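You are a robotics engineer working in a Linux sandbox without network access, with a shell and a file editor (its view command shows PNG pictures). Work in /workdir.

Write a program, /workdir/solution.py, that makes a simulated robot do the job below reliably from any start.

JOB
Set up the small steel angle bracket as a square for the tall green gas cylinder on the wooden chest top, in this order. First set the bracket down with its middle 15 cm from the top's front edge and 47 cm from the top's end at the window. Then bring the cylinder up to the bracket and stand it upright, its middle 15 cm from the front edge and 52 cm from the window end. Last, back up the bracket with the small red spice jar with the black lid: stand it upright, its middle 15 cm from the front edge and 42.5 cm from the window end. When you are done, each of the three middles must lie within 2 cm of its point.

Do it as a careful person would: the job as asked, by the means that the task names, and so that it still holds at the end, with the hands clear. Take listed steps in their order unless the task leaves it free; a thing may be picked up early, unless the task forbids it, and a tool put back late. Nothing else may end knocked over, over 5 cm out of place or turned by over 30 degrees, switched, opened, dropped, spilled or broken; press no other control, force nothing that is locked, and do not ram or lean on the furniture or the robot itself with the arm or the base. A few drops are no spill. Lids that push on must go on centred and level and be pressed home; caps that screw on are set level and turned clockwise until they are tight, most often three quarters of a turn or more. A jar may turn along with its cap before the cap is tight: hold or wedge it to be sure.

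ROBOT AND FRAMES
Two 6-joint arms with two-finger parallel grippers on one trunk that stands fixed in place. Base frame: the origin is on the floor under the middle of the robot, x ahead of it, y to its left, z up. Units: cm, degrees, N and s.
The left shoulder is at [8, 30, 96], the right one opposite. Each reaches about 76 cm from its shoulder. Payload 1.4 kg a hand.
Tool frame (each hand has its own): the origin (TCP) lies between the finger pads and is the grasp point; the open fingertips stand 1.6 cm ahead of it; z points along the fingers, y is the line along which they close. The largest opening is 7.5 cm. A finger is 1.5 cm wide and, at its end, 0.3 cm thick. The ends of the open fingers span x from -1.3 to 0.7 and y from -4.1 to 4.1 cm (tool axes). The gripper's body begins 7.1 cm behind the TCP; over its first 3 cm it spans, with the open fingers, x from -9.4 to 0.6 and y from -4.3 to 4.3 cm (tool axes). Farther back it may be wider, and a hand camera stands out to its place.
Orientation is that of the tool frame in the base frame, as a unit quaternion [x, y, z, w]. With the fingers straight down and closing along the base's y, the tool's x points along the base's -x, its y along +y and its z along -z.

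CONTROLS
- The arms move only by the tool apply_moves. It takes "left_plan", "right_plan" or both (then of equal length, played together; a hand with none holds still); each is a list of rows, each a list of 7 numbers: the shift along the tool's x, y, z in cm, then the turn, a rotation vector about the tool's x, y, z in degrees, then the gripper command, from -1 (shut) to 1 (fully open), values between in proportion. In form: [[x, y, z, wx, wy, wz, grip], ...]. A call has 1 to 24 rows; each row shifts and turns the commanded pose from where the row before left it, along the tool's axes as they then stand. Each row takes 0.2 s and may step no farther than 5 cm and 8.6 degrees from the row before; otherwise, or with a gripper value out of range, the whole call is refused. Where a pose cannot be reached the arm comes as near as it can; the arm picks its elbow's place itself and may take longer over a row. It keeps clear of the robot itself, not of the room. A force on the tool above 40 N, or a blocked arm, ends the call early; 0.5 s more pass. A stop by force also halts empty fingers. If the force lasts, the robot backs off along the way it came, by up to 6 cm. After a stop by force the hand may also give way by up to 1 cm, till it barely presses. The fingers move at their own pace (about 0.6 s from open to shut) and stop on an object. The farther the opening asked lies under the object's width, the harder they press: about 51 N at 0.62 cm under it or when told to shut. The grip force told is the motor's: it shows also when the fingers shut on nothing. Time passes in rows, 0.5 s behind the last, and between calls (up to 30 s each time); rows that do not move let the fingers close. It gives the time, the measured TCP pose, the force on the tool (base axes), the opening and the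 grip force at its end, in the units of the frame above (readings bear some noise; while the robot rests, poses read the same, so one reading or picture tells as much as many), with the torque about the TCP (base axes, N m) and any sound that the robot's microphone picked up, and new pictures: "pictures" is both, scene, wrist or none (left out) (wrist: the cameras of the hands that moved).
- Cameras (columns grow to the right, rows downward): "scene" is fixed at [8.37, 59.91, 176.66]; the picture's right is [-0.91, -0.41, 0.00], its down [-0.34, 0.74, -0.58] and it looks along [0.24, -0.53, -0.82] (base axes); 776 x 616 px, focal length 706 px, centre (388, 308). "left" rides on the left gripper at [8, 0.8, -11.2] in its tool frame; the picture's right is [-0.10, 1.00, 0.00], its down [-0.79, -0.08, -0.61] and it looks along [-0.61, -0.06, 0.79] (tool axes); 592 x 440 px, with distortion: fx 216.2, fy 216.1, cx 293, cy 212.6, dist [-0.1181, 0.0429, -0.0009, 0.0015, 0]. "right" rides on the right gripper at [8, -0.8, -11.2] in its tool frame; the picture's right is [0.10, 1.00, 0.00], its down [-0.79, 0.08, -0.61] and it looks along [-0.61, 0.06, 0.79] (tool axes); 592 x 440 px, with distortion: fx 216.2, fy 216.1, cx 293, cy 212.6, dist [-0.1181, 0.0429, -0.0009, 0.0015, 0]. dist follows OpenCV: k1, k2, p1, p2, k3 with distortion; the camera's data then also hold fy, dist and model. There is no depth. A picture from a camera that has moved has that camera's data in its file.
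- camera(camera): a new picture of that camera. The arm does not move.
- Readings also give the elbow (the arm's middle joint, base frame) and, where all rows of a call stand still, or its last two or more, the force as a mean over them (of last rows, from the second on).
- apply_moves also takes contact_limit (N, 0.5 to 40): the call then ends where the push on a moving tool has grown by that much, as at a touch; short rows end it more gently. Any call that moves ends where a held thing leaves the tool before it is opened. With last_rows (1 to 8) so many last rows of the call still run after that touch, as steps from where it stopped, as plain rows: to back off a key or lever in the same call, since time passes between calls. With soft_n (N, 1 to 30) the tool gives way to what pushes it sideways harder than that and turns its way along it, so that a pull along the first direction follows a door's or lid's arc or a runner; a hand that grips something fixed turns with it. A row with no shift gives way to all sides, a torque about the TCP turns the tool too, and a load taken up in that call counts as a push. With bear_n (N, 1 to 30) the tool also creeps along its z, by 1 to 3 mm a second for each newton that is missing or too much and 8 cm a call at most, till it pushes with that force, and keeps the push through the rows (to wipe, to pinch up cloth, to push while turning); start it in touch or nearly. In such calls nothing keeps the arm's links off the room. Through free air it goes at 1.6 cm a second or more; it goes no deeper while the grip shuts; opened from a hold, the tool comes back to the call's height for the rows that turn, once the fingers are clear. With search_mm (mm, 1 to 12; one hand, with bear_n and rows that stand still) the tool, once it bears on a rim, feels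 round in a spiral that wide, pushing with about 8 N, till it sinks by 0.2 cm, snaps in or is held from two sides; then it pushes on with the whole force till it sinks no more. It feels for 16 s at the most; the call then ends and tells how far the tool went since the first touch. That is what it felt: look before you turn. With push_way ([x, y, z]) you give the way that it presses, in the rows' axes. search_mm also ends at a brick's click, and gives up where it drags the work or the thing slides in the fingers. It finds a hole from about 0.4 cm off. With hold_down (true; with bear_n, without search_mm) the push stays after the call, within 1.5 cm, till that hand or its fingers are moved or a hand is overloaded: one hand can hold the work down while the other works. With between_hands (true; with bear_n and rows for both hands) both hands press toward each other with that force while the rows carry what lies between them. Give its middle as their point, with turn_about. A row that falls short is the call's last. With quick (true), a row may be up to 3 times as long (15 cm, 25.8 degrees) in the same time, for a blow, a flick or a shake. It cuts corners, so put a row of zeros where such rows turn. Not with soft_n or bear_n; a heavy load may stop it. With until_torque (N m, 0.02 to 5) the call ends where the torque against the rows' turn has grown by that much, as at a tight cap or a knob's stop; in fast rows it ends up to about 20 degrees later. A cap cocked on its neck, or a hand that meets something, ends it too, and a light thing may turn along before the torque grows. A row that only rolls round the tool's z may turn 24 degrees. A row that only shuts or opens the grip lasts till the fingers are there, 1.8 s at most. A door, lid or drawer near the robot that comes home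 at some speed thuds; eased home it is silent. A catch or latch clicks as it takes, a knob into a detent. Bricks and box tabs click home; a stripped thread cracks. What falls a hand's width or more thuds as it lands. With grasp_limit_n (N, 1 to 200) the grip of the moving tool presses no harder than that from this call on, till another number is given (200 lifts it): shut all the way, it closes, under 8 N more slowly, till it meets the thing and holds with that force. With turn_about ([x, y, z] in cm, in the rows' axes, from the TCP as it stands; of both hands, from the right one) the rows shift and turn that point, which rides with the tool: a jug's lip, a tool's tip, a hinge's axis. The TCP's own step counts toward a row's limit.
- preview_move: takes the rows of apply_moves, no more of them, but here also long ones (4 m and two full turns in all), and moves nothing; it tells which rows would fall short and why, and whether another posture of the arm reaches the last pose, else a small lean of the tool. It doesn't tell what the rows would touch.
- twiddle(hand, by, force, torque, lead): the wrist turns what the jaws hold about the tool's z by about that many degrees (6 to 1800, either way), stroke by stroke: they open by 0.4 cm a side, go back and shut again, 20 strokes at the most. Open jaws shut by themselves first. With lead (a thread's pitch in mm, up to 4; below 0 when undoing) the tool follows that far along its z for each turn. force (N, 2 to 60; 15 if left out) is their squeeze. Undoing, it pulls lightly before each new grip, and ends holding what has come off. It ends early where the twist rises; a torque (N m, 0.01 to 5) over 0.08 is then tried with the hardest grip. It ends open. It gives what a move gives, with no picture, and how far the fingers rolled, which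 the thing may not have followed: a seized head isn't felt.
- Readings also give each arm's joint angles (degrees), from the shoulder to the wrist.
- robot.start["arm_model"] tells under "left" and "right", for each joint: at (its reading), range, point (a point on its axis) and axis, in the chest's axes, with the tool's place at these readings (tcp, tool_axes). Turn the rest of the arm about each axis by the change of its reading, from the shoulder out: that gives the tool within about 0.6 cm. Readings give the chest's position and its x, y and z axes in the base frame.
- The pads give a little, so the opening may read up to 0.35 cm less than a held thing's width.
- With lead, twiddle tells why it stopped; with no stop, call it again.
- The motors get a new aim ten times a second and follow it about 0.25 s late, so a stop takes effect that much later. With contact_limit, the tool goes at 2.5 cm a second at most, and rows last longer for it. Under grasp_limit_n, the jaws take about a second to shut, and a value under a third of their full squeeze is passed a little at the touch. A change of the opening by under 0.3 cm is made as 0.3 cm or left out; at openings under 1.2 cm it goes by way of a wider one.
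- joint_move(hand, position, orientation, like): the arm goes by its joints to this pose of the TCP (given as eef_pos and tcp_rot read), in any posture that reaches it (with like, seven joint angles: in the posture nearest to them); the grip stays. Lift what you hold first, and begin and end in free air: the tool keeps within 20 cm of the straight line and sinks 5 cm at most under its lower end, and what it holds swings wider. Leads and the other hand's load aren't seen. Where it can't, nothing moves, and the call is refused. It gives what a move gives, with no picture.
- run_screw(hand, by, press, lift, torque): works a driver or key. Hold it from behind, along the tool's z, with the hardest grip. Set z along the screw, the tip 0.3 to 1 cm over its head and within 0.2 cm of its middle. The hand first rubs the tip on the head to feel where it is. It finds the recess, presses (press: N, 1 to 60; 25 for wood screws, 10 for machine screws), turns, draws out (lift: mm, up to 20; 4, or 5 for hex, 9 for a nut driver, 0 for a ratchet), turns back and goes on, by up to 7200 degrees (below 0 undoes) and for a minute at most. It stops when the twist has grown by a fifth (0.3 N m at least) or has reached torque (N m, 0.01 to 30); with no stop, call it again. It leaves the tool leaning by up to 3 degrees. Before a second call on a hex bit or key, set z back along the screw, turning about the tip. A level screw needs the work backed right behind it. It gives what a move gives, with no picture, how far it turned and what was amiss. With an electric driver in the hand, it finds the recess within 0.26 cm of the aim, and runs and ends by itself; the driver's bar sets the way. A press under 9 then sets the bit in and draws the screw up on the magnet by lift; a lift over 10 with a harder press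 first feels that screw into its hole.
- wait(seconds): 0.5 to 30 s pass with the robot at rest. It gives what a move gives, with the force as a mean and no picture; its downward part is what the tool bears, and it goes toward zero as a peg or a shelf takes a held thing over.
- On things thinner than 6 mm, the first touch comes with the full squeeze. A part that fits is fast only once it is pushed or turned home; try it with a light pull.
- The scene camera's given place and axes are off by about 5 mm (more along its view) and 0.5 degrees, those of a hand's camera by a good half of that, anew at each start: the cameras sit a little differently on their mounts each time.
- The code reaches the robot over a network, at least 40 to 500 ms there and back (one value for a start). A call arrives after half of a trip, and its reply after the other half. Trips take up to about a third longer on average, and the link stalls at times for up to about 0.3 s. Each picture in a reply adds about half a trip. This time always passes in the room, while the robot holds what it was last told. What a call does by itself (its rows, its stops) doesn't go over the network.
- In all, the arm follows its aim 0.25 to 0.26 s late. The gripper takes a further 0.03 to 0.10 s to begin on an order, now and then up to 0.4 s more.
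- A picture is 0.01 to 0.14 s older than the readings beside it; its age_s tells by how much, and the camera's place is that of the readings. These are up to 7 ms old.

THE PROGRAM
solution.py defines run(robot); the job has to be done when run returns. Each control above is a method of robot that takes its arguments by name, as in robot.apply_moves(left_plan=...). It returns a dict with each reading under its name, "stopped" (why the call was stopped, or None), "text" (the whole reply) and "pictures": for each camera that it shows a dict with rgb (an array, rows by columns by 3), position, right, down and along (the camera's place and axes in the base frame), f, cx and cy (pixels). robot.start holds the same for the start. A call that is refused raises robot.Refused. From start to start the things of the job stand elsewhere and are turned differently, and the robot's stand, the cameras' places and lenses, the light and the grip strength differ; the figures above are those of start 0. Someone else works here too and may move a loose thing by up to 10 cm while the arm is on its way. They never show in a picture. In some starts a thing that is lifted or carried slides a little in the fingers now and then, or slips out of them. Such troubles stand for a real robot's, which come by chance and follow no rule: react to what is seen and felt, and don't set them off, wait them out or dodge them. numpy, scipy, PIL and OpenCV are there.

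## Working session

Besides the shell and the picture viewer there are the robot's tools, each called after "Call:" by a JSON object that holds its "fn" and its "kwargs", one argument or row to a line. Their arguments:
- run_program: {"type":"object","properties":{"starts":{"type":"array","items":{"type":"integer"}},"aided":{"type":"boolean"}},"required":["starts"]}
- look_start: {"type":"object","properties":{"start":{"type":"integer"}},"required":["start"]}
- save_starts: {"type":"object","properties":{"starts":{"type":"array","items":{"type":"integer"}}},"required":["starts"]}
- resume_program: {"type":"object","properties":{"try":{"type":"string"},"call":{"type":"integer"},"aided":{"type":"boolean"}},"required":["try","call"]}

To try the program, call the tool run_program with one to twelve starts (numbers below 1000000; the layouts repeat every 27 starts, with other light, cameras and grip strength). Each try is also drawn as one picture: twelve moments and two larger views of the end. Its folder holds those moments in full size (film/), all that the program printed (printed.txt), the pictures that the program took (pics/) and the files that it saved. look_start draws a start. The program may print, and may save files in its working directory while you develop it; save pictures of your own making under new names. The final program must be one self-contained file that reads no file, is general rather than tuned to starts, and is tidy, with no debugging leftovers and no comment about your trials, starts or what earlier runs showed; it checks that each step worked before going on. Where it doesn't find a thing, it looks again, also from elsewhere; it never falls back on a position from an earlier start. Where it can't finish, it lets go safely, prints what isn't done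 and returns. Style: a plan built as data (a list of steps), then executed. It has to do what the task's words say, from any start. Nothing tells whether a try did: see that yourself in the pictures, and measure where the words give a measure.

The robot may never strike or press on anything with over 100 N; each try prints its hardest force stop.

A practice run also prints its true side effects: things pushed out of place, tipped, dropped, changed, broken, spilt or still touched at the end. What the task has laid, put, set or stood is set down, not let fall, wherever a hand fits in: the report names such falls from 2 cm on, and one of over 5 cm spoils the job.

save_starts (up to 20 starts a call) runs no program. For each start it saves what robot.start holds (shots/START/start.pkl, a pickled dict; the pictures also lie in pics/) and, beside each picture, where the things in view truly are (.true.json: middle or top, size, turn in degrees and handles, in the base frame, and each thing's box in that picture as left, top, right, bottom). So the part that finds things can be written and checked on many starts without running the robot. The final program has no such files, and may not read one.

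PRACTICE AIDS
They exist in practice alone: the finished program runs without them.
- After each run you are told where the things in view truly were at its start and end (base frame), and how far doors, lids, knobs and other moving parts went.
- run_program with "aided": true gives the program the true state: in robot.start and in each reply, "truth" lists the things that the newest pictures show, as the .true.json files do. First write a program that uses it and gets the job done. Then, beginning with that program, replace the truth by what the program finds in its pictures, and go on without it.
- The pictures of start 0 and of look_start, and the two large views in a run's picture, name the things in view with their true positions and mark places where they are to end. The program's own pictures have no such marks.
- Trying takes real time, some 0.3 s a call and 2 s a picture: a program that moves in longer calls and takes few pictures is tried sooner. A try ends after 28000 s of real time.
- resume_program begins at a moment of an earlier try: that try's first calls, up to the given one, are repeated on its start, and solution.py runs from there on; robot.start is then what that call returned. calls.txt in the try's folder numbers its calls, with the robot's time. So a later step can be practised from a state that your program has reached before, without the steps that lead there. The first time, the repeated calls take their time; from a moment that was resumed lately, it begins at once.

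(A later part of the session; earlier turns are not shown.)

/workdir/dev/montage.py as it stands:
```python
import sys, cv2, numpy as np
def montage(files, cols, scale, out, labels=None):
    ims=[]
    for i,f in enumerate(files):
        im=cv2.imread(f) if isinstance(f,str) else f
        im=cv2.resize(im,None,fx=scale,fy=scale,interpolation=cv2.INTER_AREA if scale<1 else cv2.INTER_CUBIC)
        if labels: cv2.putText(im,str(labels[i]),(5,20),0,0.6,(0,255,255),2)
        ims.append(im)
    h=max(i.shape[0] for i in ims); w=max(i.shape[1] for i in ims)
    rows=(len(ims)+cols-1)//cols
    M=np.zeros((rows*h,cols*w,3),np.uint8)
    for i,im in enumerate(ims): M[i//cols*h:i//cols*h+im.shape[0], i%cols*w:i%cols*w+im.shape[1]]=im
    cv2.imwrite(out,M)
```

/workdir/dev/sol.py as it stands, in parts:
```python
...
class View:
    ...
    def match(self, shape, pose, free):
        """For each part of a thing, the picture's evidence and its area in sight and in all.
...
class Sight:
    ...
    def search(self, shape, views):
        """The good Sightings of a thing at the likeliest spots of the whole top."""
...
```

```bash
cd /workdir/runs; tail -48 017_start126/trace.txt | cut -c1-250
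```

```text
      lerr[-0.48 0.60 0.86][-2.26 -2.92 4.54] rerr[-0.09 0.13 -0.08][-1.23 -0.98 1.65]
      cyli e[-0.02 -0.22 0.00] @[48.0, -3.5, 98.2] jar e[-0.03 -0.18 0.05] @[43.7, -23.1, 92.2] brac e[0.13 -0.13 0.00] y-3 @[48.1, -8.7, 90.0] knob e[0.03 -0.42 0.00]
#71 t121.7 approach.set_opening r n4 p[22.59, -31.97, 102.48] F[0.6, 0.0, 0.0] w6.97 g0.0  
#72 t123.7 move.follow r n7 p[37.2, -24.93, 99.28] F[-2.0, -3.0, 0.1] w6.97 g0.0  
#73 t124.5 approach.look r n1 p[37.19, -24.93, 99.28] F[-0.2, -1.5, 2.7] w6.97 g0.1  
      rerr[-0.14 0.12 0.08][-1.73 -1.30 0.93]
      cyli e[-0.02 -0.22 0.00] @[48.0, -3.5, 98.2] jar e[-0.06 -0.32 0.05] @[43.7, -23.1, 92.2] brac e[0.10 -0.17 0.00] y1 @[48.1, -8.7, 90.0]
#74 t126.2 move.follow r n4 p[39.98, -23.97, 96.55] F[-2.6, 0.0, 0.7] w6.97 g0.0  
#75 t127.0 approach.look r n1 p[39.98, -23.95, 96.55] F[0.4, -0.5, 1.9] w6.97 g0.1  
      rerr[-0.12 0.11 0.06][-1.81 -1.27 0.89]
      cyli e[-0.02 -0.22 0.00] @[48.0, -3.5, 98.2] jar e[-0.13 -0.34 0.05] @[43.7, -23.1, 92.2] brac e[0.09 -0.18 0.00] y4 @[48.1, -8.7, 90.0]
#76 t129.0 move.follow r n5 p[43.56, -22.85, 93.25] F[-4.3, -0.8, -2.7] w6.97 g0.0  
#77 t129.8 approach.look r n1 p[43.62, -22.87, 93.29] F[-2.7, -0.9, -1.2] w6.97 g0.1  
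      rerr[-0.16 0.17 0.10][-1.74 -1.26 0.94]
      cyli e[-0.02 -0.23 0.00] @[48.0, -3.5, 98.2] jar e[-0.17 -0.35 0.05] @[43.7, -23.1, 92.2] brac e[0.09 -0.18 0.00] y2 @[48.1, -8.7, 90.0]
#78 t130.9 move.follow r n1 p[43.46, -23.16, 93.17] F[6.0, 1.4, 0.3] w6.97 g0.2  
#79 t131.7 approach.look r n1 p[43.46, -23.19, 93.16] F[3.3, 1.4, 0.0] w6.97 g0.0  
      rerr[-0.15 0.25 0.08][-1.71 -1.19 1.05]
      cyli e[-0.02 -0.23 0.00] @[48.0, -3.5, 98.2] jar e[-0.24 -0.37 0.05] @[43.7, -23.1, 92.2] brac e[0.09 -0.18 0.00] y2 @[48.1, -8.7, 90.0]
#80 t132.8 move.follow r n1 p[43.53, -23.2, 93.67] F[5.1, 1.2, 0.7] w6.97 g0.0  
#81 t133.6 approach.look r n1 p[43.52, -23.21, 93.7] F[3.7, 0.5, 0.6] w6.97 g0.0  
      rerr[-0.18 0.28 0.07][-1.73 -1.13 1.13]
      cyli e[-0.02 -0.23 0.00] @[48.0, -3.5, 98.2] jar e[-0.24 -0.40 0.05] @[43.7, -23.1, 92.2] brac e[0.08 -0.18 0.00] y2 @[48.1, -8.7, 90.0]
#82 t135.5 grip.set_opening r n4 p[43.5, -23.22, 93.69] F[3.0, 0.7, -0.4] w4.26 g59.2  
#83 t137.6 move.follow r n8 p[44.16, -23.45, 95.09] F[-0.4, 0.5, -3.5] w4.26 g59.3  
#84 t138.4 check_hold.look r n1 p[44.16, -23.45, 95.1] F[0.4, 1.0, -3.4] w4.26 g59.2  
      rerr[-0.16 0.25 0.12][-1.78 -1.17 1.07] hold[1.08 -0.00 1.17] lean0.3 under1.32
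      cyli e[-0.02 -0.23 0.00] @[48.0, -3.5, 98.2] jar* e[-0.21 -0.28 -0.02] @[44.4, -23.4, 93.6] brac e[0.09 -0.18 0.00] y2 @[48.1, -8.7, 90.0]
#85 t141.5 move.follow r n11 p[46.79, -18.71, 96.05] F[-4.0, -2.5, -1.7] w4.26 g58.5  
#86 t142.3 check_hold.look r n1 p[46.79, -18.71, 96.06] F[-3.2, -1.7, -1.6] w4.26 g58.7  
      rerr[-0.13 0.13 0.16][-1.90 -1.39 0.73] hold[1.08 -0.00 1.18] lean1.0 under2.29
      cyli e[-0.02 -0.23 0.00] @[48.0, -3.5, 98.2] jar* e[-0.13 -0.24 -0.02] TILT1 @[47.0, -18.8, 94.6] brac e[0.12 -0.18 0.00] y-0 @[48.1, -8.7, 90.0]
#87 t145.6 move.follow r n12 p[48.14, -13.1, 95.84] F[-2.0, -0.9, -0.8] w4.26 g58.5  
#88 t146.4 check_hold.look r n1 p[48.14, -13.1, 95.84] F[-2.0, -0.2, -0.8] w4.26 g58.8  
      rerr[-0.09 0.11 0.09][-1.80 -1.53 0.64] hold[1.07 -0.00 1.19] lean0.5 under2.06
      cyli e[-0.02 -0.23 0.00] @[48.0, -3.5, 98.2] jar* e[-0.14 -0.31 -0.07] @[48.4, -13.1, 94.4] brac e[0.25 -0.29 0.00] y-6 @[48.1, -8.7, 90.0]
#89 t149.1 move.follow r n9 p[48.48, -13.32, 93.69] F[-3.7, -0.4, 2.7] w4.26 g58.8  
#90 t149.9 check_hold.look r n1 p[48.48, -13.32, 93.69] F[-3.0, -0.1, 2.5] w4.26 g58.9  
      rerr[-0.16 0.26 0.16][-1.78 -1.56 1.04] hold[1.07 -0.00 1.19] lean0.6 under-0.03
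      cyli e[-0.02 -0.24 0.00] @[48.0, -3.5, 98.2] jar* e[-0.18 -0.36 -0.05] @[48.7, -13.1, 92.3] brac e[0.27 -0.35 0.00] y-5 @[48.1, -8.7, 90.0]
#91 t151.4 let_go.follow r n3 p[48.95, -13.5, 93.72] F[-3.6, -1.4, -0.4] w4.26 g58.5  
#92 t153.0 let_go.set_opening r n4 p[49.05, -13.46, 93.81] F[-0.9, 0.7, 1.8] w5.96 g0.0  
#93 t155.6 move.follow r n10 p[42.98, -16.2, 99.12] F[2.6, 1.7, 0.8] w5.96 g0.1  
#94 t158.4 move.follow r n11 p[22.19, -31.98, 102.17] F[1.8, 2.3, -0.4] w5.96 g0.0  
#95 t159.2 survey.look l n1 p[22.55, 31.47, 101.5] F[0.7, -1.5, -0.7] w7.3 g0.0  
#95 t159.2 survey.look r n1 p[22.2, -31.99, 102.17] F[0.8, 2.7, -1.9] w5.96 g0.1  
      lerr[-0.48 0.62 0.81][-2.22 -2.82 4.53] rerr[-0.05 0.13 -0.04][-1.28 -1.07 1.62]
      cyli e[-0.02 -0.24 0.00] @[48.0, -3.5, 98.2] jar e[0.01 -0.19 0.05] @[49.1, -13.2, 92.2] brac e[0.25 -0.33 0.00] y-4 @[48.1, -8.7, 90.0] knob e[0.03 -0.42 0.00]
```

```bash
cd /workdir/runs; grep -n "left the tool" -B7 -A6 017_start124/trace.txt 017_start126/trace.txt 016_start120/trace.txt -h | cut -c1-250
```

```text
71-      lerr[-2.29 2.06 1.11][-1.37 -2.90 0.04]
72-      cyli e[0.05 0.05 0.00] @[49.6, 18.0, 98.2] jar e[-0.06 -0.11 0.05] @[43.7, -20.3, 92.2] brac e[0.19 -0.29 0.00] y-1 @[47.9, -3.6, 90.0]
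73-#41 t75.0 move.follow l n6 p[50.7, 18.17, 98.92] F[-4.2, 0.4, -1.4] w7.5 g0.0  
74-#42 t75.8 approach.look l n1 p[50.7, 18.17, 98.93] F[-4.0, 1.1, -1.0] w7.5 g0.1  
75-      lerr[-2.28 2.09 1.09][-1.38 -2.94 0.06]
76-      cyli e[0.10 0.14 0.00] @[49.6, 18.0, 98.2] jar e[-0.06 -0.11 0.05] @[43.7, -20.3, 92.2] brac e[0.10 -0.18 0.00] y2 @[47.9, -3.6, 90.0]
77-#43 t77.8 grip.set_opening l n4 p[50.77, 18.13, 98.98] F[-1.3, -0.6, 0.6] w5.68 g50.3  
78:#44 t80.4 move.follow l n8 p[52.47, 17.6, 105.98] F[-3.2, 1.6, 0.2] w1.4 g50.0 stopped in row 8 (left hand): the held thing left the tool; the commanded pose is now the measured one 
79-#45 t81.6 let_go.follow l n3 p[52.45, 17.6, 105.97] F[-0.9, 0.9, -0.7] w1.4 g50.6  
80-#46 t83.6 let_go.set_opening l n4 p[52.46, 17.63, 105.97] F[1.4, -0.3, -0.5] w7.25 g0.1  
81-#47 t86.3 move.follow l n10 p[44.39, 19.6, 109.02] F[3.1, -0.5, -0.2] w7.25 g0.2  
82-#48 t88.9 move.follow l n10 p[23.68, 29.83, 101.37] F[2.0, -1.3, 2.4] w7.25 g0.1  
83-#49 t89.7 survey.look l n1 p[23.68, 29.83, 101.37] F[1.2, -1.5, 0.0] w7.25 g0.0  
84-#49 t89.7 survey.look r n1 p[23.66, -34.32, 102.64] F[0.2, -0.1, -0.1] w1.76 g0.1  
--
94-      lerr[-2.22 2.28 1.09][-1.09 -2.94 0.47]
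95-      cyli e[0.07 -0.01 0.00] @[49.3, 18.0, 98.2] jar e[-0.04 -0.07 0.05] @[43.7, -20.3, 92.2] brac e[0.13 -0.20 0.00] y-1 @[47.9, -3.6, 90.0]
96-#55 t99.9 move.follow l n5 p[50.27, 17.89, 98.89] F[-2.3, 1.3, -0.2] w7.25 g0.1  
97-#56 t100.7 approach.look l n1 p[50.27, 17.89, 98.9] F[-2.9, 1.2, -0.9] w7.25 g0.0  
98-      lerr[-2.22 2.27 1.07][-1.14 -2.98 0.40]
99-      cyli e[0.01 -0.01 0.00] @[49.3, 18.0, 98.2] jar e[-0.00 -0.05 0.05] @[43.7, -20.3, 92.2] brac e[0.11 -0.20 0.00] y-2 @[47.9, -3.6, 90.0]
100-#57 t102.7 grip.set_opening l n4 p[50.31, 17.87, 98.88] F[-4.0, -0.1, 0.1] w5.71 g50.3  
101:#58 t105.2 move.follow l n8 p[51.97, 17.19, 105.44] F[0.1, -1.0, 2.1] w1.43 g49.7 stopped in row 8 (left hand): the held thing left the tool; the commanded pose is now the measured one 
102-#59 t106.4 let_go.follow l n3 p[51.94, 17.08, 105.42] F[0.5, -0.2, 0.3] w1.43 g50.0  
103-#60 t108.2 let_go.set_opening l n4 p[51.97, 17.08, 105.45] F[2.4, 0.4, 1.3] w7.25 g0.1  
104-#61 t110.9 move.follow l n10 p[44.58, 20.92, 108.72] F[3.4, -0.5, 0.8] w7.25 g0.0  
105-#62 t113.5 move.follow l n10 p[23.68, 29.53, 101.37] F[1.2, -2.5, 0.8] w7.25 g0.2  
106-#63 t114.4 survey.look l n1 p[23.54, 29.57, 101.37] F[0.9, -0.6, 1.0] w7.25 g0.1  
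107-#63 t114.4 survey.look r n1 p[23.67, -34.33, 102.64] F[0.6, 0.0, 0.1] w1.76 g0.0  
--
72-      lerr[-1.07 0.30 1.18][-5.00 -0.83 2.71]
73-      cyli e[-0.13 -0.17 0.00] @[43.7, 13.7, 98.2] jar e[-0.04 -0.14 0.05] @[43.7, -23.1, 92.2] brac e[0.09 -0.21 0.00] y-2 @[48.1, -8.7, 90.0]
74-#41 t65.0 grip.set_opening l n4 p[44.85, 13.65, 98.84] F[3.2, -1.5, 0.7] w5.69 g59.3  
75-#42 t67.2 move.follow l n8 p[44.73, 13.65, 100.12] F[-0.8, 0.7, -10.0] w5.69 g58.7  
76-#43 t68.0 check_hold.look l n1 p[44.75, 13.66, 100.13] F[-0.3, 0.3, -9.8] w5.69 g59.3  
77-      lerr[-1.20 0.33 0.98][-4.81 -0.33 2.67] hold[1.75 -0.00 0.69] lean0.4 under1.08
78-      cyli* e[-0.24 -0.15 -0.01] @[43.5, 13.7, 99.3] jar e[-0.05 -0.15 0.05] @[43.7, -23.1, 92.2] brac e[0.08 -0.24 0.00] y-4 @[48.1, -8.7, 90.0]
79:#44 t69.8 move.follow l n18 p[47.3, 10.96, 105.46] F[-0.4, 1.0, 1.6] w1.3 g58.5 stopped in row 5 (left hand): the held thing left the tool; the commanded pose is now the measured one 
80-#45 t70.9 let_go.follow l n3 p[47.35, 11.13, 105.43] F[0.8, 0.4, -0.3] w1.29 g58.8  
81-#46 t72.7 let_go.set_opening l n4 p[47.32, 11.02, 105.44] F[-1.3, 0.9, 0.1] w7.3 g0.0  
82-#47 t75.3 move.follow l n10 p[39.57, 14.37, 108.59] F[2.5, -0.2, 2.4] w7.3 g0.2  
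83-#48 t77.9 move.follow l n10 p[22.83, 31.58, 100.94] F[0.1, -1.9, 1.2] w7.3 g0.0  
84-#49 t78.7 survey.look l n1 p[22.75, 31.61, 100.91] F[0.1, -1.2, 0.4] w7.3 g0.0  
85-#49 t78.7 survey.look r n1 p[22.58, -31.98, 102.47] F[-1.0, 0.2, -0.7] w1.76 g0.1  
--
81-      lerr[-0.27 -0.39 -0.58][1.62 1.03 1.05]
82-      cyli e[0.00 0.08 0.00] @[50.1, 21.5, 98.2] jar e[-0.11 0.01 0.05] @[48.0, -22.9, 92.2] brac e[0.13 -0.09 0.00] y2 @[53.1, -3.6, 90.0]
83-#45 t105.2 move.follow l n5 p[50.49, 21.63, 100.65] F[-6.3, 0.2, -2.1] w7.49 g0.0  
84-#46 t106.0 approach.look l n1 p[50.48, 21.63, 100.66] F[-4.0, -0.7, -0.9] w7.49 g0.0  
85-      lerr[-0.28 -0.44 -0.61][1.69 0.97 1.01]
86-      cyli e[0.04 0.14 0.00] @[50.1, 21.5, 98.2] jar e[-0.11 0.01 0.05] @[48.0, -22.9, 92.2] brac e[0.12 -0.09 0.00] y2 @[53.1, -3.6, 90.0]
87-#47 t108.0 grip.set_opening l n4 p[50.58, 21.62, 100.8] F[-5.1, -0.2, -0.4] w5.71 g49.9  
88:#48 t110.5 move.follow l n8 p[51.92, 21.09, 107.55] F[-0.8, 1.5, 0.4] w1.44 g29.8 stopped in row 8 (left hand): the held thing left the tool; the commanded pose is now the measured one 
89-#49 t111.8 let_go.follow l n3 p[51.93, 21.16, 107.52] F[-0.2, 0.3, -0.6] w1.42 g49.6  
90-#50 t113.6 let_go.set_opening l n4 p[51.93, 21.14, 107.52] F[0.1, 1.2, 0.6] w7.27 g0.0  
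91-#51 t116.0 move.follow l n9 p[43.58, 22.72, 110.39] F[2.6, -1.4, 2.3] w7.27 g0.0  
92-#52 t118.7 move.follow l n10 p[22.23, 32.08, 102.22] F[2.2, -2.0, -0.2] w7.27 g0.0  
93-#53 t119.5 survey.look l n1 p[22.22, 32.11, 102.2] F[2.0, -1.1, 1.0] w7.27 g0.1  
94-#53 t119.5 survey.look r n1 p[22.08, -31.74, 102.89] F[0.8, -0.7, 0.5] w3.6 g0.0  
```

```bash
cd /workdir/runs; cat > /workdir/dev/s1.py <<'E'
import re,glob,sys,numpy as np
def parse(f):
    out=[]
    for l in open(f):
        m=re.match(r'#(\d+) t(\S+) (\S+) (\w) n(\d+) p\[(.*?)\] F\[(.*?)\] w(\S+) g(\S+) ?(.*)',l)
        if m: out.append(dict(n=int(m[1]),what=m[3],side=m[4],p=np.array(eval(m[6])),F=np.array(eval(m[7])),w=float(m[8]),stop=m[10].strip(),notes=''))
        else: out[-1]['notes']+=l
    return out
if __name__=='__main__':
  rows={}
  for d in sys.argv[1:]:
    t=parse(d+'/trace.txt')
    for i,c in enumerate(t):
        if c['what']=='let_go.follow' and not t[i-1]['stop']:
            w=t[i-1]['w']; k='cyl' if w>5 else 'jar' if w>3.5 else 'bra'
            u=re.search(r'under(\S+)',t[i-1]['notes'])
            rows.setdefault(k,[]).append((d,c['n'],t[i-1]['p']-t[i-3]['p'],c['p']-t[i-1]['p'],t[i+1]['p']-c['p'],u and u[1]))
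  np.set_printoptions(precision=2,suppress=True,floatmode='fixed',sign=' ')
  for k,r in rows.items():
    print(k)
    for x in r: print(' ',*x)
E
python /workdir/dev/s1.py 014_* 016_* 017_*
```

```text
bra
  014_start108 25 [ 0.03  0.08 -1.68] [ 0.04 -0.08  0.05] [-0.01  0.02  0.01] 0.07
  014_start110 23 [-0.07  0.39 -1.61] [ 0.18 -0.15  0.08] [-0.05  0.05 -0.05] -0.10
  014_start111 30 [ 0.22  0.05 -1.38] [ 0.00 -0.12  0.08] [ 0.04  0.08  0.02] 0.19
  014_start113 27 [ 0.07  0.11 -1.94] [ 0.08  0.02  0.03] [-0.05 -0.02 -0.17] -0.02
  014_start114 21 [-0.01 -0.20 -1.78] [-0.01  0.08  0.05] [-0.04 -0.03 -0.07] -0.02
  014_start116 23 [ 0.11  0.22 -1.66] [-0.01  0.00  0.05] [ 0.04  0.01 -0.04] -0.00
  014_start117 23 [ 0.10 -0.14 -1.39] [-0.01  0.02  0.05] [ 0.00  0.03  0.01] 0.21
  014_start118 25 [ 0.21  0.06 -1.40] [ 0.03  0.01  0.04] [-0.03 -0.04 -0.05] -0.02
  014_start119 23 [ 0.22  0.02 -1.35] [ 0.11 -0.03  0.07] [-0.06  0.08 -0.02] -0.04
  014_start121 23 [ 0.03  0.02 -1.56] [ 0.07 -0.05  0.05] [ 0.00 -0.01  0.00] 0.09
  014_start122 27 [-0.11  0.18 -0.02] [-0.05 -0.14  0.12] [-0.04  0.07  0.03] 0.41
  016_start120 35 [ 0.36  0.10 -1.50] [-0.01  0.09  0.05] [-0.24 -0.04 -0.31] 0.02
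  017_start123 23 [ 0.09  0.10 -1.61] [ 0.04 -0.05  0.01] [ 0.06 -0.03  0.11] 0.08
  017_start124 31 [ 0.06  0.02 -1.70] [-0.01  0.03  0.05] [ 0.00 -0.01  0.00] 0.04
  017_start125 50 [ 0.04 -0.06 -0.48] [ 0.03 -0.01  0.10] [ 0.12  0.12 -0.08] -0.13
  017_start126 27 [ 0.17  0.05 -1.61] [ 0.06 -0.07  0.02] [-0.04  0.06  0.00] -0.04
  017_start127 21 [ 0.10  0.05 -1.77] [ 0.02 -0.01  0.05] [ 0.00  0.01 -0.01] 0.05
  017_start128 25 [ 0.28  0.30 -1.50] [-0.04 -0.14  0.14] [ 0.01 -0.06 -0.01] 0.09
  017_start129 23 [ 0.07 -0.18 -1.50] [ 0.03  0.01  0.08] [-0.02  0.03 -0.01] 0.02
  017_start130 29 [-0.07  0.04 -2.14] [ 0.03 -0.07  0.06] [-0.02  0.06 -0.04] -0.01
  017_start131 23 [ 0.26 -0.06 -1.38] [-0.01  0.03  0.08] [ 0.02  0.01  0.02] 0.29
  017_start132 23 [ 0.21  0.13 -1.45] [ 0.01 -0.09  0.05] [ 0.00 -0.02  0.00] -0.01
  017_start133 23 [ 0.03  0.14 -1.62] [ 0.07 -0.09  0.03] [-0.01  0.03  0.01] -0.03
  017_start134 23 [ 0.12 -0.09 -1.60] [-0.01 -0.03  0.05] [-0.02  0.02 -0.01] 0.07
cyl
  014_start108 46 [ 0.11  0.30 -1.82] [-0.01 -0.02  0.03] [-0.02 -0.03  0.00] 0.05
  014_start110 46 [ 0.00 -0.08 -1.78] [ 0.01  0.05  0.06] [-0.01 -0.01 -0.01] -0.04
  014_start111 51 [-0.01  0.14 -1.72] [-0.01 -0.03  0.03] [-0.01  0.00  0.02] 0.05
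  014_start113 48 [ 0.33  0.19 -1.84] [-0.03 -0.02  0.03] [-0.03 -0.06  0.01] -0.00
  014_start114 46 [ 0.09  0.20 -1.78] [-0.03 -0.04  0.04] [-0.04 -0.05  0.00] -0.02
  014_start116 44 [ 0.36 -0.06 -1.76] [ 0.01  0.01  0.03] [ 0.00  0.01  0.00] 0.04
  014_start117 62 [-0.17 -0.04 -1.83] [ 0.02  0.09  0.01] [ 0.00 -0.01  0.02] -0.02
  014_start118 48 [ 0.04 -0.14 -1.84] [ 0.10  0.13  0.02] [-0.03 -0.03  0.01] 0.01
  014_start119 46 [ 0.01 -0.13 -1.49] [ 0.03  0.05  0.04] [ 0.01  0.02  0.00] 0.12
  014_start121 46 [ 0.06  0.00 -1.79] [-0.01 -0.01  0.06] [ 0.01  0.01 -0.02] 0.07
  014_start122 54 [ 0.04  0.29 -1.66] [-0.03  0.00  0.03] [-0.02 -0.05 -0.02] -0.06
  016_start120 72 [ 0.24  0.05 -1.10] [-0.03 -0.02  0.07] [ 0.01  0.02 -0.02] 0.19
  017_start123 44 [-0.03  0.19 -1.58] [-0.02 -0.06 -0.01] [ 0.02  0.03  0.02] -0.05
  017_start124 84 [ 0.30  0.12 -1.57] [-0.03 -0.04  0.02] [-0.01 -0.04 -0.01] -0.03
  017_start125 73 [ 0.13  0.12 -1.62] [ 0.01 -0.01  0.00] [ 0.01 -0.01  0.03] 0.11
  017_start126 66 [ 0.01  0.24 -1.82] [-0.01 -0.06  0.03] [ 0.01  0.01 -0.01] 0.03
  017_start127 46 [ 0.31  0.14 -1.59] [ 0.00 -0.02  0.03] [-0.02 -0.01 -0.01] -0.05
  017_start128 46 [-0.13  0.04 -1.85] [ 0.00  0.01  0.04] [ 0.01  0.04  0.00] 0.03
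  017_start129 44 [ 0.09  0.19 -1.62] [-0.02 -0.02  0.04] [ 0.00 -0.01 -0.02] -0.02
  017_start130 50 [ 0.03 -0.17 -1.99] [-0.01 -0.02  0.01] [ 0.01  0.02  0.01] -0.15
  017_start131 48 [ 0.05  0.35 -1.71] [-0.03 -0.06  0.02] [-0.04 -0.05  0.00] -0.03
  017_start132 46 [ 0.13  0.17 -1.58] [ 0.02  0.02 -0.01] [ 0.00 -0.01  0.01] 0.10
  017_start133 46 [-0.13 -0.02 -2.13] [-0.02 -0.03  0.06] [ 0.05  0.07 -0.03] 0.04
  017_start134 46 [ 0.02  0.29 -1.97] [-0.02 -0.03  0.04] [ 0.02  0.03 -0.01] 0.11
jar
  014_start108 67 [ 0.13 -0.12 -1.70] [ 0.02  0.01  0.07] [ 0.01 -0.02 -0.02] -0.02
  014_start110 67 [ 0.09  0.11 -1.56] [ 0.08 -0.10  0.07] [-0.01  0.03 -0.01] -0.04
  014_start111 76 [ 0.07  0.37 -1.72] [ 0.02 -0.02  0.05] [ 0.00  0.00  0.00] 0.00
  014_start113 69 [ 0.03  0.15 -1.76] [ 0.00 -0.04  0.03] [ 0.00  0.00  0.00] -0.03
  014_start114 67 [ 0.24  0.02 -1.58] [ 0.02  0.05  0.03] [ 0.01 -0.02  0.00] -0.02
  014_start116 69 [ 0.07  0.22 -1.55] [ 0.05 -0.05  0.06] [-0.02  0.03 -0.01] -0.05
  014_start117 83 [ 0.12 -0.06 -0.07] [ 0.09 -0.10 -0.01] [ 0.04  0.03 -0.02] -0.08
  014_start118 69 [-0.01  0.19 -1.45] [-0.02  0.05  0.04] [ 0.00  0.00 -0.01] -0.01
  014_start119 67 [ 0.14  0.09 -1.43] [ 0.10 -0.02  0.04] [-0.04  0.04  0.00] -0.00
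  014_start121 67 [ 0.24 -0.04 -1.50] [ 0.00  0.04  0.02] [ 0.00  0.04  0.03] 0.01
  014_start122 84 [ 0.17  0.11 -1.78] [ 0.05 -0.03  0.05] [-0.02  0.01 -0.01] -0.01
  016_start120 95 [ 0.36 -0.34 -1.46] [-0.03  0.04  0.03] [ 0.00 -0.01  0.00] 0.01
  017_start123 65 [ 0.06  0.01 -1.81] [ 0.03 -0.04  0.06] [ 0.01 -0.03 -0.01] -0.02
  017_start124 105 [ 0.28 -0.20 -1.50] [ 0.04 -0.03  0.04] [-0.01  0.04  0.03] -0.02
  017_start125 109 [ 0.81  0.39 -0.18] [-0.01 -0.05  0.10] [ 0.02 -0.04 -0.01] 1.81
  017_start126 91 [ 0.34 -0.22 -2.15] [ 0.47 -0.18  0.03] [ 0.10  0.04  0.09] -0.03
  017_start127 67 [ 0.20 -0.03 -1.55] [ 0.00  0.04  0.08] [ 0.00  0.01 -0.02] 0.01
  017_start128 67 [ 0.29 -0.01 -1.55] [ 0.02  0.01  0.03] [ 0.01 -0.03  0.00] 0.01
  017_start129 71 [ 0.18  0.03 -1.03] [-0.01  0.01  0.06] [ 0.01 -0.05  0.00] -0.03
  017_start130 71 [ 0.41 -0.11 -1.75] [-0.04  0.08  0.03] [-0.01  0.02 -0.01] 0.01
  017_start131 69 [ 0.19  0.21 -1.38] [-0.04  0.01  0.09] [ 0.01 -0.03 -0.01] -0.02
  017_start132 67 [ 0.18  0.17 -1.51] [ 0.01 -0.04  0.06] [-0.01  0.01  0.00] -0.03
  017_start133 71 [ 0.51  0.09 -1.18] [ 0.02 -0.04  0.04] [ 0.00  0.01  0.00] 0.06
  017_start134 67 [ 0.07 -0.04 -1.59] [ 0.04  0.01  0.04] [-0.11 -0.04 -0.11] -0.04
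```

```bash
cd /workdir/runs; sed -n 20,75p 017_start125/trace.txt | cut -c1-200
```

```text
#12 t22.4 move.follow r n9 p[45.71, -7.93, 101.48] F[-1.6, -3.9, -2.4] w2.2 g0.1  
#13 t25.9 move.follow r n14 p[22.49, -32.16, 101.48] F[2.2, 2.6, 1.8] w2.2 g0.0  
#14 t26.7 survey.look l n1 p[21.93, 32.1, 101.95] F[0.5, -0.4, 1.5] w7.51 g0.1  
#14 t26.7 survey.look r n1 p[22.49, -32.16, 101.48] F[0.9, 1.1, 1.0] w2.2 g0.1  
      lerr[-0.58 0.95 0.51][2.08 -3.31 1.06] rerr[-0.43 0.20 0.55][0.64 -4.21 1.05]
      cyli e[0.01 -0.17 0.00] @[54.4, 14.4, 98.2] jar e[-0.02 -0.22 0.05] @[53.8, -22.6, 92.2] brac e[0.11 -0.40 0.00] y-0 @[47.6, -20.5, 90.0] knob e[-0.06 -0.72 0.00]
#15 t28.6 approach.set_opening r n4 p[22.48, -32.17, 101.48] F[1.1, 1.2, 0.5] w2.2 g0.0  
#16 t31.5 move.follow r n11 p[43.26, -17.7, 97.68] F[-5.0, -5.4, -4.6] w2.2 g0.0  
#17 t32.3 approach.look r n1 p[43.27, -17.7, 97.68] F[-4.0, -2.7, -2.0] w2.2 g0.1  
      rerr[-0.90 0.87 0.44][2.82 -2.44 0.48]
      cyli e[0.01 -0.17 0.00] @[54.4, 14.4, 98.2] jar e[-0.03 -0.29 0.05] @[53.8, -22.6, 92.2] brac e[0.09 -0.28 0.00] y-1 @[47.6, -20.5, 90.0]
#18 t34.0 move.follow r n4 p[45.52, -18.46, 94.33] F[2.2, 2.0, 2.4] w2.2 g0.1  
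#19 t34.8 approach.look r n1 p[45.51, -18.46, 94.32] F[-1.0, 1.0, 1.2] w2.2 g0.1  
      rerr[-0.87 0.86 0.47][2.74 -2.55 0.70]
      cyli e[0.01 -0.17 0.00] @[54.4, 14.4, 98.2] jar e[-0.03 -0.29 0.05] @[53.8, -22.6, 92.2] brac e[0.10 -0.32 0.00] y-4 @[47.6, -20.5, 90.0]
#20 t36.7 move.follow r n5 p[48.14, -19.83, 90.0] F[-4.5, -1.8, 0.4] w2.2 g0.1  
#21 t37.5 approach.look r n1 p[48.14, -19.83, 90.0] F[-3.5, 0.0, 0.4] w2.2 g0.1  
      rerr[-0.83 0.78 0.47][2.60 -2.67 0.72]
      cyli e[0.01 -0.17 0.00] @[54.4, 14.4, 98.2] jar e[-0.03 -0.29 0.05] @[53.8, -22.6, 92.2] brac e[0.17 -0.38 0.00] y3 @[47.6, -20.5, 90.0]
#22 t39.2 move.follow r n4 p[48.13, -19.94, 89.88] F[5.2, 2.2, 0.5] w2.2 g0.1  
#23 t40.0 approach.look r n1 p[48.12, -19.95, 89.87] F[4.0, 3.0, 1.0] w2.2 g0.0  
      rerr[-0.81 0.79 0.61][2.53 -2.75 0.98]
      cyli e[0.01 -0.17 0.00] @[54.4, 14.4, 98.2] jar e[-0.03 -0.28 0.05] @[53.8, -22.6, 92.2] brac e[0.11 -0.40 0.00] y10 @[47.7, -20.6, 90.0]
#24 t41.7 move.follow r n4 p[47.78, -19.96, 89.86] F[5.1, 3.0, 0.9] w2.2 g0.1  
#25 t42.5 approach.look r n1 p[47.79, -19.98, 89.85] F[3.2, 3.0, 0.0] w2.2 g0.1  
      rerr[-0.84 0.74 0.59][2.32 -2.70 1.05]
      cyli e[0.01 -0.17 0.00] @[54.4, 14.4, 98.2] jar e[-0.00 -0.30 0.05] @[53.8, -22.6, 92.2] brac e[0.30 -0.47 0.00] y3 @[47.7, -20.6, 90.0]
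#26 t44.2 move.follow r n4 p[48.29, -20.0, 90.3] F[-3.7, -2.3, -1.7] w2.2 g0.1  
#27 t46.8 move.follow r n10 p[43.64, -18.38, 97.64] F[-0.2, -1.1, -2.0] w2.2 g0.1  
#28 t49.6 move.follow r n11 p[22.45, -32.2, 101.74] F[-1.2, -1.5, -3.7] w2.2 g0.1  
#29 t50.5 survey.look l n1 p[21.89, 32.1, 101.91] F[0.6, -1.0, 1.2] w7.51 g0.0  
#29 t50.5 survey.look r n1 p[22.45, -32.24, 101.74] F[-0.1, -0.5, -2.3] w2.2 g0.1  
      lerr[-0.60 0.98 0.49][2.13 -3.26 1.12] rerr[-0.44 0.21 0.57][0.73 -4.17 0.86]
      cyli e[0.01 -0.17 0.00] @[54.4, 14.4, 98.2] jar e[0.01 -0.28 0.05] @[53.8, -22.6, 92.2] brac e[0.04 -0.30 0.00] y-2 @[47.7, -20.6, 90.0] knob e[-0.06 -0.72 0.00]
#30 t52.6 approach.set_opening r n4 p[22.45, -32.24, 101.75] F[0.3, 0.4, -2.1] w2.2 g0.0  
#31 t55.7 move.follow r n11 p[43.49, -17.66, 97.89] F[1.3, 0.2, 0.4] w2.2 g0.0  
#32 t56.5 approach.look r n1 p[43.49, -17.67, 97.88] F[-1.7, -2.3, -1.0] w2.2 g0.1  
      rerr[-0.87 0.87 0.40][2.94 -2.40 0.47]
      cyli e[0.01 -0.17 0.00] @[54.4, 14.4, 98.2] jar e[0.00 -0.29 0.05] @[53.8, -22.6, 92.2] brac e[0.01 -0.24 0.00] y-2 @[47.7, -20.6, 90.0]
#33 t58.4 move.follow r n5 p[45.52, -18.41, 94.68] F[-0.4, 2.0, 1.1] w2.2 g0.0  
#34 t59.2 approach.look r n1 p[45.52, -18.42, 94.68] F[0.1, 1.6, 2.3] w2.2 g0.0  
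      rerr[-0.87 0.89 0.48][2.91 -2.51 0.77]
      cyli e[0.01 -0.17 0.00] @[54.4, 14.4, 98.2] jar e[-0.03 -0.32 0.05] @[53.8, -22.6, 92.2] brac e[0.03 -0.31 0.00] y4 @[47.7, -20.6, 90.0]
#35 t61.3 move.follow r n6 p[47.94, -19.84, 90.08] F[-1.0, 0.8, 2.5] w2.2 g0.1  
#36 t62.1 approach.look r n1 p[47.94, -19.85, 90.08] F[-0.3, 0.0, 2.3] w2.2 g0.0  
      rerr[-0.86 0.78 0.60][2.56 -2.70 0.98]
      cyli e[0.01 -0.17 0.00] @[54.4, 14.4, 98.2] jar e[-0.03 -0.32 0.05] @[53.8, -22.6, 92.2] brac e[0.12 -0.45 0.00] y10 @[47.7, -20.6, 90.0]
#37 t64.0 grip.set_opening r n4 p[47.89, -19.87, 89.91] F[-3.0, -1.0, 0.9] w0.17 g59.0  
#38 t66.2 move.follow r n8 p[47.98, -19.77, 91.22] F[0.2, 0.3, -2.1] w0.17 g58.9  
#39 t67.0 check_hold.look r n1 p[47.98, -19.77, 91.22] F[0.3, 0.5, -3.1] w0.17 g58.9  
      rerr[-0.84 0.71 0.54][2.45 -2.66 0.79] hold[-0.20 -1.40 0.96] lean0.6 under1.10
      cyli e[0.01 -0.17 0.00] @[54.4, 14.4, 98.2] jar e[-0.03 -0.32 0.05] @[53.8, -22.6, 92.2] brac* e[0.12 -0.34 -0.18] y-0 TILT1 @[47.7, -20.8, 91.3]
#40 t70.8 move.follow r n13 p[51.1, -14.24, 92.11] F[-4.8, -3.0, -1.3] w0.17 g59.0  
#41 t71.7 check_hold.look r n1 p[51.11, -14.23, 92.12] F[-4.8, -2.7, -2.0] w0.17 g59.0  
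      rerr[-0.84 0.81 0.70][2.54 -2.64 1.07] hold[-0.20 -1.40 0.96] lean0.6 under2.10
      cyli e[0.01 -0.17 0.00] @[54.4, 14.4, 98.2] jar e[-0.14 0.08 0.05] @[53.8, -22.6, 92.2] brac* e[0.05 -0.04 -0.09] y1 TILT1 @[51.2, -15.4, 92.2]
```

```bash
cd /workdir/runs; tail -66 017_start125/trace.txt | cut -c1-200
```

```text
#78 t142.8 approach.set_opening r n4 p[22.11, -32.16, 101.5] F[-0.6, 1.3, -0.2] w6.99 g0.1  
#79 t145.6 move.follow r n11 p[47.14, -23.84, 98.32] F[0.1, -1.6, 0.5] w6.99 g0.0  
#80 t146.4 approach.look r n1 p[47.22, -23.83, 98.39] F[-2.0, -1.7, -0.9] w6.99 g0.2  
      rerr[-0.98 0.39 1.08][1.28 -3.35 1.30]
      cyli e[-0.02 -0.06 0.00] @[58.6, 1.1, 98.2] jar e[-0.04 -0.24 0.05] @[53.8, -22.6, 92.2] brac e[0.00 0.02 0.00] y-5 @[58.0, -3.9, 90.0]
#81 t148.5 move.follow r n5 p[50.51, -23.26, 96.09] F[1.2, 0.4, 0.5] w6.99 g0.0  
#82 t149.3 approach.look r n1 p[50.51, -23.18, 96.11] F[-2.1, 0.6, -0.2] w6.99 g0.0  
      rerr[-1.00 0.36 1.16][1.23 -3.41 1.33]
      cyli e[-0.02 -0.06 0.00] @[58.6, 1.1, 98.2] jar e[-0.13 -0.26 0.05] @[53.8, -22.6, 92.2] brac e[-0.00 -0.07 0.00] y-9 @[58.0, -3.9, 90.0]
#83 t151.2 move.follow r n5 p[54.11, -22.75, 92.85] F[-6.6, -1.8, -1.4] w6.99 g0.0  
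#84 t152.1 approach.look r n1 p[54.11, -22.75, 92.86] F[-3.9, -1.0, -0.4] w6.99 g0.1  
      rerr[-0.97 0.36 1.14][1.20 -3.40 1.31]
      cyli e[-0.02 -0.06 0.00] @[58.6, 1.1, 98.2] jar e[-0.19 -0.26 0.05] @[53.8, -22.6, 92.2] brac e[0.04 0.11 0.00] y-22 @[58.0, -3.9, 90.0]
#85 t153.3 move.follow r n1 p[54.07, -22.7, 92.82] F[-2.0, -0.8, 2.5] w6.99 g0.0  
#86 t154.1 approach.look r n1 p[54.06, -22.74, 92.81] F[0.3, 0.8, 1.2] w6.99 g0.0  
      rerr[-0.93 0.35 1.17][1.18 -3.47 1.29]
      cyli e[-0.02 -0.06 0.00] @[58.6, 1.1, 98.2] jar e[-0.27 -0.27 0.05] @[53.8, -22.6, 92.2] brac e[0.04 0.11 0.00] y-22 @[58.0, -3.9, 90.0]
#87 t155.2 move.follow r n1 p[53.58, -22.73, 92.17] F[3.0, 1.6, -0.7] w6.99 g0.0  
#88 t156.1 approach.look r n1 p[53.58, -22.73, 92.16] F[3.0, 1.7, -0.8] w6.99 g0.0  
      rerr[-0.95 0.39 1.09][1.13 -3.36 1.38]
      cyli e[-0.03 -0.06 0.00] @[58.6, 1.1, 98.2] jar e[-0.27 -0.32 0.05] @[53.8, -22.6, 92.2] brac e[0.05 0.12 0.00] y-22 @[58.0, -3.9, 90.0]
#89 t157.2 move.follow r n1 p[53.63, -22.82, 92.43] F[-1.1, 0.6, -2.5] w6.99 g0.0  
#90 t159.6 move.follow r n9 p[46.95, -23.92, 98.25] F[6.3, 0.5, 1.6] w6.99 g0.1  
#91 t162.4 move.follow r n11 p[22.45, -32.23, 101.49] F[-0.3, 1.4, -4.1] w6.99 g0.1  
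#92 t163.2 survey.look l n1 p[22.2, 31.12, 101.6] F[0.4, 0.0, -0.1] w7.34 g0.1  
#92 t163.2 survey.look r n1 p[22.45, -32.25, 101.49] F[-0.3, 1.9, -2.6] w6.99 g0.1  
      lerr[-0.60 0.89 0.37][2.10 -3.17 1.01] rerr[-0.52 0.24 0.58][0.66 -4.03 1.03]
      cyli e[-0.03 -0.06 0.00] @[58.6, 1.1, 98.2] jar e[0.00 -0.27 0.05] @[53.8, -22.6, 92.2] brac e[-0.02 -0.12 0.00] y-7 @[58.0, -3.9, 90.0] knob e[-0.06 -0.72 0.00]
#93 t166.1 approach.set_opening r n4 p[22.46, -32.26, 101.51] F[0.1, 2.1, -1.8] w6.99 g0.0  
#94 t168.9 move.follow r n11 p[47.31, -22.28, 98.88] F[2.3, -1.5, 1.2] w6.99 g0.0  
#95 t169.8 approach.look r n1 p[47.42, -22.24, 98.95] F[-0.1, -1.3, 0.2] w6.99 g0.1  
      rerr[-0.99 0.51 0.97][1.66 -2.90 1.19]
      cyli e[-0.02 -0.06 0.00] @[58.6, 1.1, 98.2] jar e[-0.02 -0.25 0.05] @[53.8, -22.6, 92.2] brac e[0.07 -0.00 0.00] y-2 @[58.0, -3.9, 90.0]
#96 t171.8 move.follow r n5 p[50.28, -22.25, 96.14] F[-3.9, 0.0, -1.7] w6.99 g0.1  
#97 t172.6 approach.look r n1 p[50.28, -22.26, 96.14] F[-4.1, 0.6, -0.7] w6.99 g0.1  
      rerr[-0.96 0.65 1.00][1.63 -3.00 1.63]
      cyli e[-0.02 -0.06 0.00] @[58.6, 1.1, 98.2] jar e[-0.11 -0.25 0.05] @[53.8, -22.6, 92.2] brac e[0.07 -0.04 0.00] y-5 @[58.0, -3.9, 90.0]
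#98 t174.7 move.follow r n6 p[54.03, -23.0, 92.88] F[-4.5, 0.0, -0.2] w6.99 g0.1  
#99 t175.5 approach.look r n1 p[54.03, -23.0, 92.89] F[-3.6, -0.1, -0.9] w6.99 g0.1  
      rerr[-0.97 0.57 0.99][1.50 -3.02 1.54]
      cyli e[-0.02 -0.06 0.00] @[58.6, 1.1, 98.2] jar e[-0.11 -0.21 0.05] @[53.8, -22.6, 92.2] brac e[0.11 0.02 0.00] y-1 @[58.0, -3.9, 90.0]
#100 t177.5 grip.set_opening r n4 p[54.11, -22.99, 92.9] F[-4.7, -0.4, -0.4] w4.26 g59.2  
#101 t179.7 move.follow r n8 p[54.23, -22.97, 94.38] F[-1.2, -0.8, -3.6] w4.26 g58.7  
#102 t180.5 check_hold.look r n1 p[54.23, -22.94, 94.4] F[0.3, 0.4, -3.4] w4.26 g59.1  
      rerr[-0.97 0.51 0.99][1.48 -2.99 1.42] hold[1.28 0.00 1.20] lean0.7 under1.39
      cyli e[-0.02 -0.06 0.00] @[58.6, 1.1, 98.2] jar* e[-0.13 -0.07 -0.04] @[54.0, -22.9, 93.7] brac e[0.12 0.06 0.00] y-0 @[58.0, -3.9, 90.0]
#103 t184.5 move.follow r n15 p[56.49, -15.99, 94.87] F[-5.7, -2.9, -1.9] w3.86 g58.8  
#104 t185.4 check_hold.look r n1 p[56.5, -15.99, 94.88] F[-3.7, -1.3, -0.9] w3.86 g59.1  
      rerr[-0.97 0.35 1.02][1.54 -2.89 1.00] hold[1.28 0.00 1.20] lean0.5 under1.91
      cyli e[-0.02 -0.06 0.00] @[58.6, 1.1, 98.2] jar* e[0.07 -0.01 1.88] TILT1 @[56.1, -16.1, 92.3] brac e[0.20 0.16 0.00] y-13 @[58.0, -3.9, 90.0]
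#105 t189.6 move.follow r n16 p[58.41, -8.45, 94.89] F[-5.9, -2.7, -2.4] w3.86 g58.8  
#106 t190.4 check_hold.look r n1 p[58.41, -8.45, 94.9] F[-5.2, -2.8, -0.6] w3.86 g58.4  
      rerr[-0.91 0.37 1.09][1.78 -2.98 0.93] hold[1.28 0.00 1.20] lean0.3 under1.93
      cyli e[-0.02 -0.06 0.00] @[58.6, 1.1, 98.2] jar* e[0.08 0.06 1.89] TILT1 @[58.0, -8.6, 92.3] brac e[0.19 0.17 0.00] y-12 @[58.0, -3.9, 90.0]
#107 t193.2 move.follow r n9 p[59.22, -8.07, 94.72] F[3.6, 1.4, 6.0] w3.86 g57.9  
#108 t194.1 check_hold.look r n1 p[59.22, -8.06, 94.72] F[2.3, -0.3, 5.8] w3.86 g57.9  
      rerr[-0.97 0.39 1.23][1.73 -3.05 1.02] hold[1.28 0.00 1.20] lean3.5 under1.81
      cyli e[-0.02 -0.06 0.00] @[58.6, 1.1, 98.2] jar* e[0.04 0.02 1.89] TILT1 @[58.9, -8.1, 92.3] brac e[0.22 0.14 0.00] y-10 @[58.0, -3.9, 90.0]
#109 t195.6 let_go.follow r n3 p[59.21, -8.11, 94.82] F[2.7, 0.5, 0.2] w3.86 g57.9  
#110 t197.2 let_go.set_opening r n4 p[59.23, -8.15, 94.81] F[-2.7, -1.7, -0.2] w6.06 g0.0  
#111 t199.8 move.follow r n10 p[52.75, -11.07, 100.11] F[6.1, 2.6, 1.1] w6.06 g0.0  
#112 t203.6 move.follow r n15 p[22.59, -32.09, 101.36] F[0.9, 1.1, 1.0] w6.06 g0.1  
#113 t204.4 survey.look l n1 p[22.17, 31.11, 101.54] F[1.1, 0.8, 0.1] w7.34 g0.1  
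#113 t204.4 survey.look r n1 p[22.59, -32.09, 101.36] F[1.8, 1.5, 0.8] w6.06 g0.0  
      lerr[-0.59 0.89 0.38][2.05 -3.24 1.09] rerr[-0.54 0.28 0.60][0.71 -4.04 0.95]
      cyli e[-0.02 -0.06 0.00] @[58.6, 1.1, 98.2] jar e[-0.02 -0.08 0.05] @[58.8, -8.2, 92.2] brac e[0.09 0.05 0.00] y7 @[58.0, -3.9, 90.0] knob e[-0.06 -0.72 0.00]
```

```bash
cd /workdir/dev; cat replay.py; cat e4.py; cat crops.py
```

```text
"""Replays the looks of a logged try through the present Sight."""
import sys,pickle,time
from common import *
import sol
from sol import *
NAMES={CYLINDER:'soda gas cylinder',JAR:'paprika jar',BRACKET:'angle bracket',KNOB:'spare wooden knob'}
BY={s.name:s for s in NAMES}
def f(v): return '['+' '.join(f'{x:5.2f}' for x in np.ravel(v))+']'
def replay(name,limit=None):
    L=trylog(name); looks=pickle.load(open(f'/workdir/runs/{name}/looks.pkl','rb'))
    arms={s:Arm(s,L[0][2]) for s in ('left','right')}; sight=Sight(arms)
    first=looks[0]['call']-1
    for a in arms.values(): a.read(L[first][2])
    assert sight.find_top(L[first][2]['pictures']['scene'])
    for s in arms: sight.fit_mount(s,L[first][2]['pictures'][s])
    T={}; upto=0; held={}
    orig=sight.locate; got={}
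    def locate(shape,views): got['views']=views; return orig(shape,views)
    sight.locate=locate
    for lk in looks[:limit]:
        i=lk['call']; r=L[i][2]
        for _,_,q in L[upto:i+1]:
            for t in q.get('truth') or []: T[t['name']]=t
        upto=i+1
        for s,a in arms.items():
            a.read(r)
            if s in lk['held']:
                if not a.held: a.held=BY[lk['held'][s][0]]; a.hold=lk['held'][s][1]
            elif a.held:
                sight.poses[a.held]=lk['poses'][a.held.name]; a.held=None
        sight.look(r['pictures'],[BY[x] for x in lk['shapes']])
        off=sight.top.corner-(np.array(T['canning chest top']['top'])-(17,51,0))
        fresh={t['name'] for t in r.get('truth') or []}
        truth={sh:(frame(np.array(T[n]['centre'])+off,(0,0,T[n]['yaw'])),T[n]['tilt']) for sh,n in NAMES.items() if n in fresh}
        yield i,sight,got['views'],truth,[BY[x] for x in lk['shapes']]
def report(name,verbose):
    out=[]; worst={}
    for i,sight,views,truth,shapes in replay(name):
        s=f'#{i:3d}'; flag=False
        for sh in shapes[:3]:
            h=any(a.held is sh for a in sight.arms.values())
            s+=' '+sh.name.split()[-1][:4]+('*' if h else ' ' if sh in sight.seen else '?')
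            if sh not in sight.poses: s+='LOST'; flag=True; continue
            if sh in truth:
                e=(sight.poses[sh]-truth[sh][0])[:3,3]; s+=f(e); flag|=np.linalg.norm(e)>0.5
                worst.setdefault(sh.name,[]).append(np.linalg.norm(e))
                if sh is BRACKET: y=wrapped(bearing(sight.poses[sh][:3,0])-bearing(truth[sh][0][:3,0])); s+=f' y{y:4.0f}'; flag|=abs(y)>15
                if h: s+=f' lean {lean(sight.poses[sh]):.1f}/{truth[sh][1]}'
            flag|= not h and sh not in sight.seen
        if flag or verbose: out.append(s)
    return name+' '+' '.join(f'{k}:{max(v):.2f}/{np.sqrt(np.mean(np.square(v))):.3f}' for k,v in worst.items())+'\n'+'\n'.join(out)
if __name__=='__main__':
    from multiprocessing import Pool
    cv2.setNumThreads(1)
    names=[a for a in sys.argv[1:] if a!='-v']
    with Pool(2) as p:
        for text in p.starmap(report,[(n,'-v' in sys.argv) for n in names]): print(text)
from replay import *
from montage import montage
shape={'jar':JAR,'cyl':CYLINDER,'bra':BRACKET}[sys.argv[1]]
keys={JAR:('lid','red','red'),CYLINDER:('brass','green','green'),BRACKET:('steel','mirror','edge')}[shape]
ims=[]; H=int(os.environ.get('H',60)); k=225/(2*H)
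for spec in sys.argv[2:]:
    n,cs=spec.split(':'); cs=[int(x) for x in cs.split(',')]
    for i,sight,vs,truth,_ in replay(n):
        if i>max(cs): break
        if i not in cs or shape not in truth: continue
        T=truth[shape][0]
        for v in vs:
            px,d=v.project(T[:3,3]); u,w=px.astype(int)
            if d<2 or not(-H/2<u<v.free.shape[1]+H/2 and -H/2<w<v.free.shape[0]+H/2): continue
            free=sight.unhidden(v,shape,T)
            def crop(a): return cv2.resize(cv2.copyMakeBorder(a.astype(np.float32),2*H,2*H,2*H,2*H,0)[w+H:w+3*H,u+H:u+3*H],None,fx=k,fy=k)
            im=crop(v.rgb[...,::-1]*(0.5+0.5*free[...,None])*1.3).clip(0,255).astype(np.uint8)
            ev=crop(np.dstack([v.evidence[q] for q in keys])*127+127).clip(0,255).astype(np.uint8)
            for pose,col in ((T,(0,255,0)),(sight.poses.get(shape),(255,0,255))):
                if pose is None: continue
                for _,pts in shape.parts:
                    h=cv2.convexHull(((v.project(placed(pose,pts))[0]-(u-H,w-H)+0.5)*k).astype(np.int32))
                    cv2.polylines(ev,[h],True,col)
            m=v.match(shape,T,free)
            im=np.vstack([im,ev]); cv2.putText(im,f"{n[4:]}#{i}",(2,14),0,0.45,(0,255,255)); cv2.putText(im,' '.join(f'{a:.0f}/{b:.0f}' for a,b,_ in m),(2,30),0,0.45,(0,255,255)); ims.append(im)
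montage(ims,8,1,'/tmp/m3.png')
import sys
from common import *
def crops(name,calls,thing='angle bracket',size=45,k=4,L=None):
    L=L or trylog(name); out=[]; T={}
    for i,(a,kw,r) in enumerate(L):
        for t in r.get('truth') or []: T[t['name']]=t
        if i not in calls: continue
        for c,p in r['pictures'].items():
            u,v=project(p,T[thing]['centre']).astype(int)
            if not (0<u<p['rgb'].shape[1] and 0<v<p['rgb'].shape[0]): continue
            im=cv2.copyMakeBorder(p['rgb'],size,size,size,size,0)[v:v+2*size,u:u+2*size]
            im=cv2.resize(im,None,fx=k,fy=k,interpolation=cv2.INTER_CUBIC)[...,::-1].copy()
            cv2.putText(im,f'{name[4:]} #{i} {c}',(4,16),0,0.5,(0,255,255),1); out.append(im)
    return out
if __name__=='__main__':
    from montage import montage
    ims=[]
    for spec in sys.argv[1:]:
        n,c=spec.split(':'); ims+=crops(n,[int(x) for x in c.split(',')],k=3)
    montage(ims,7,1,'/tmp/crops.png')
```

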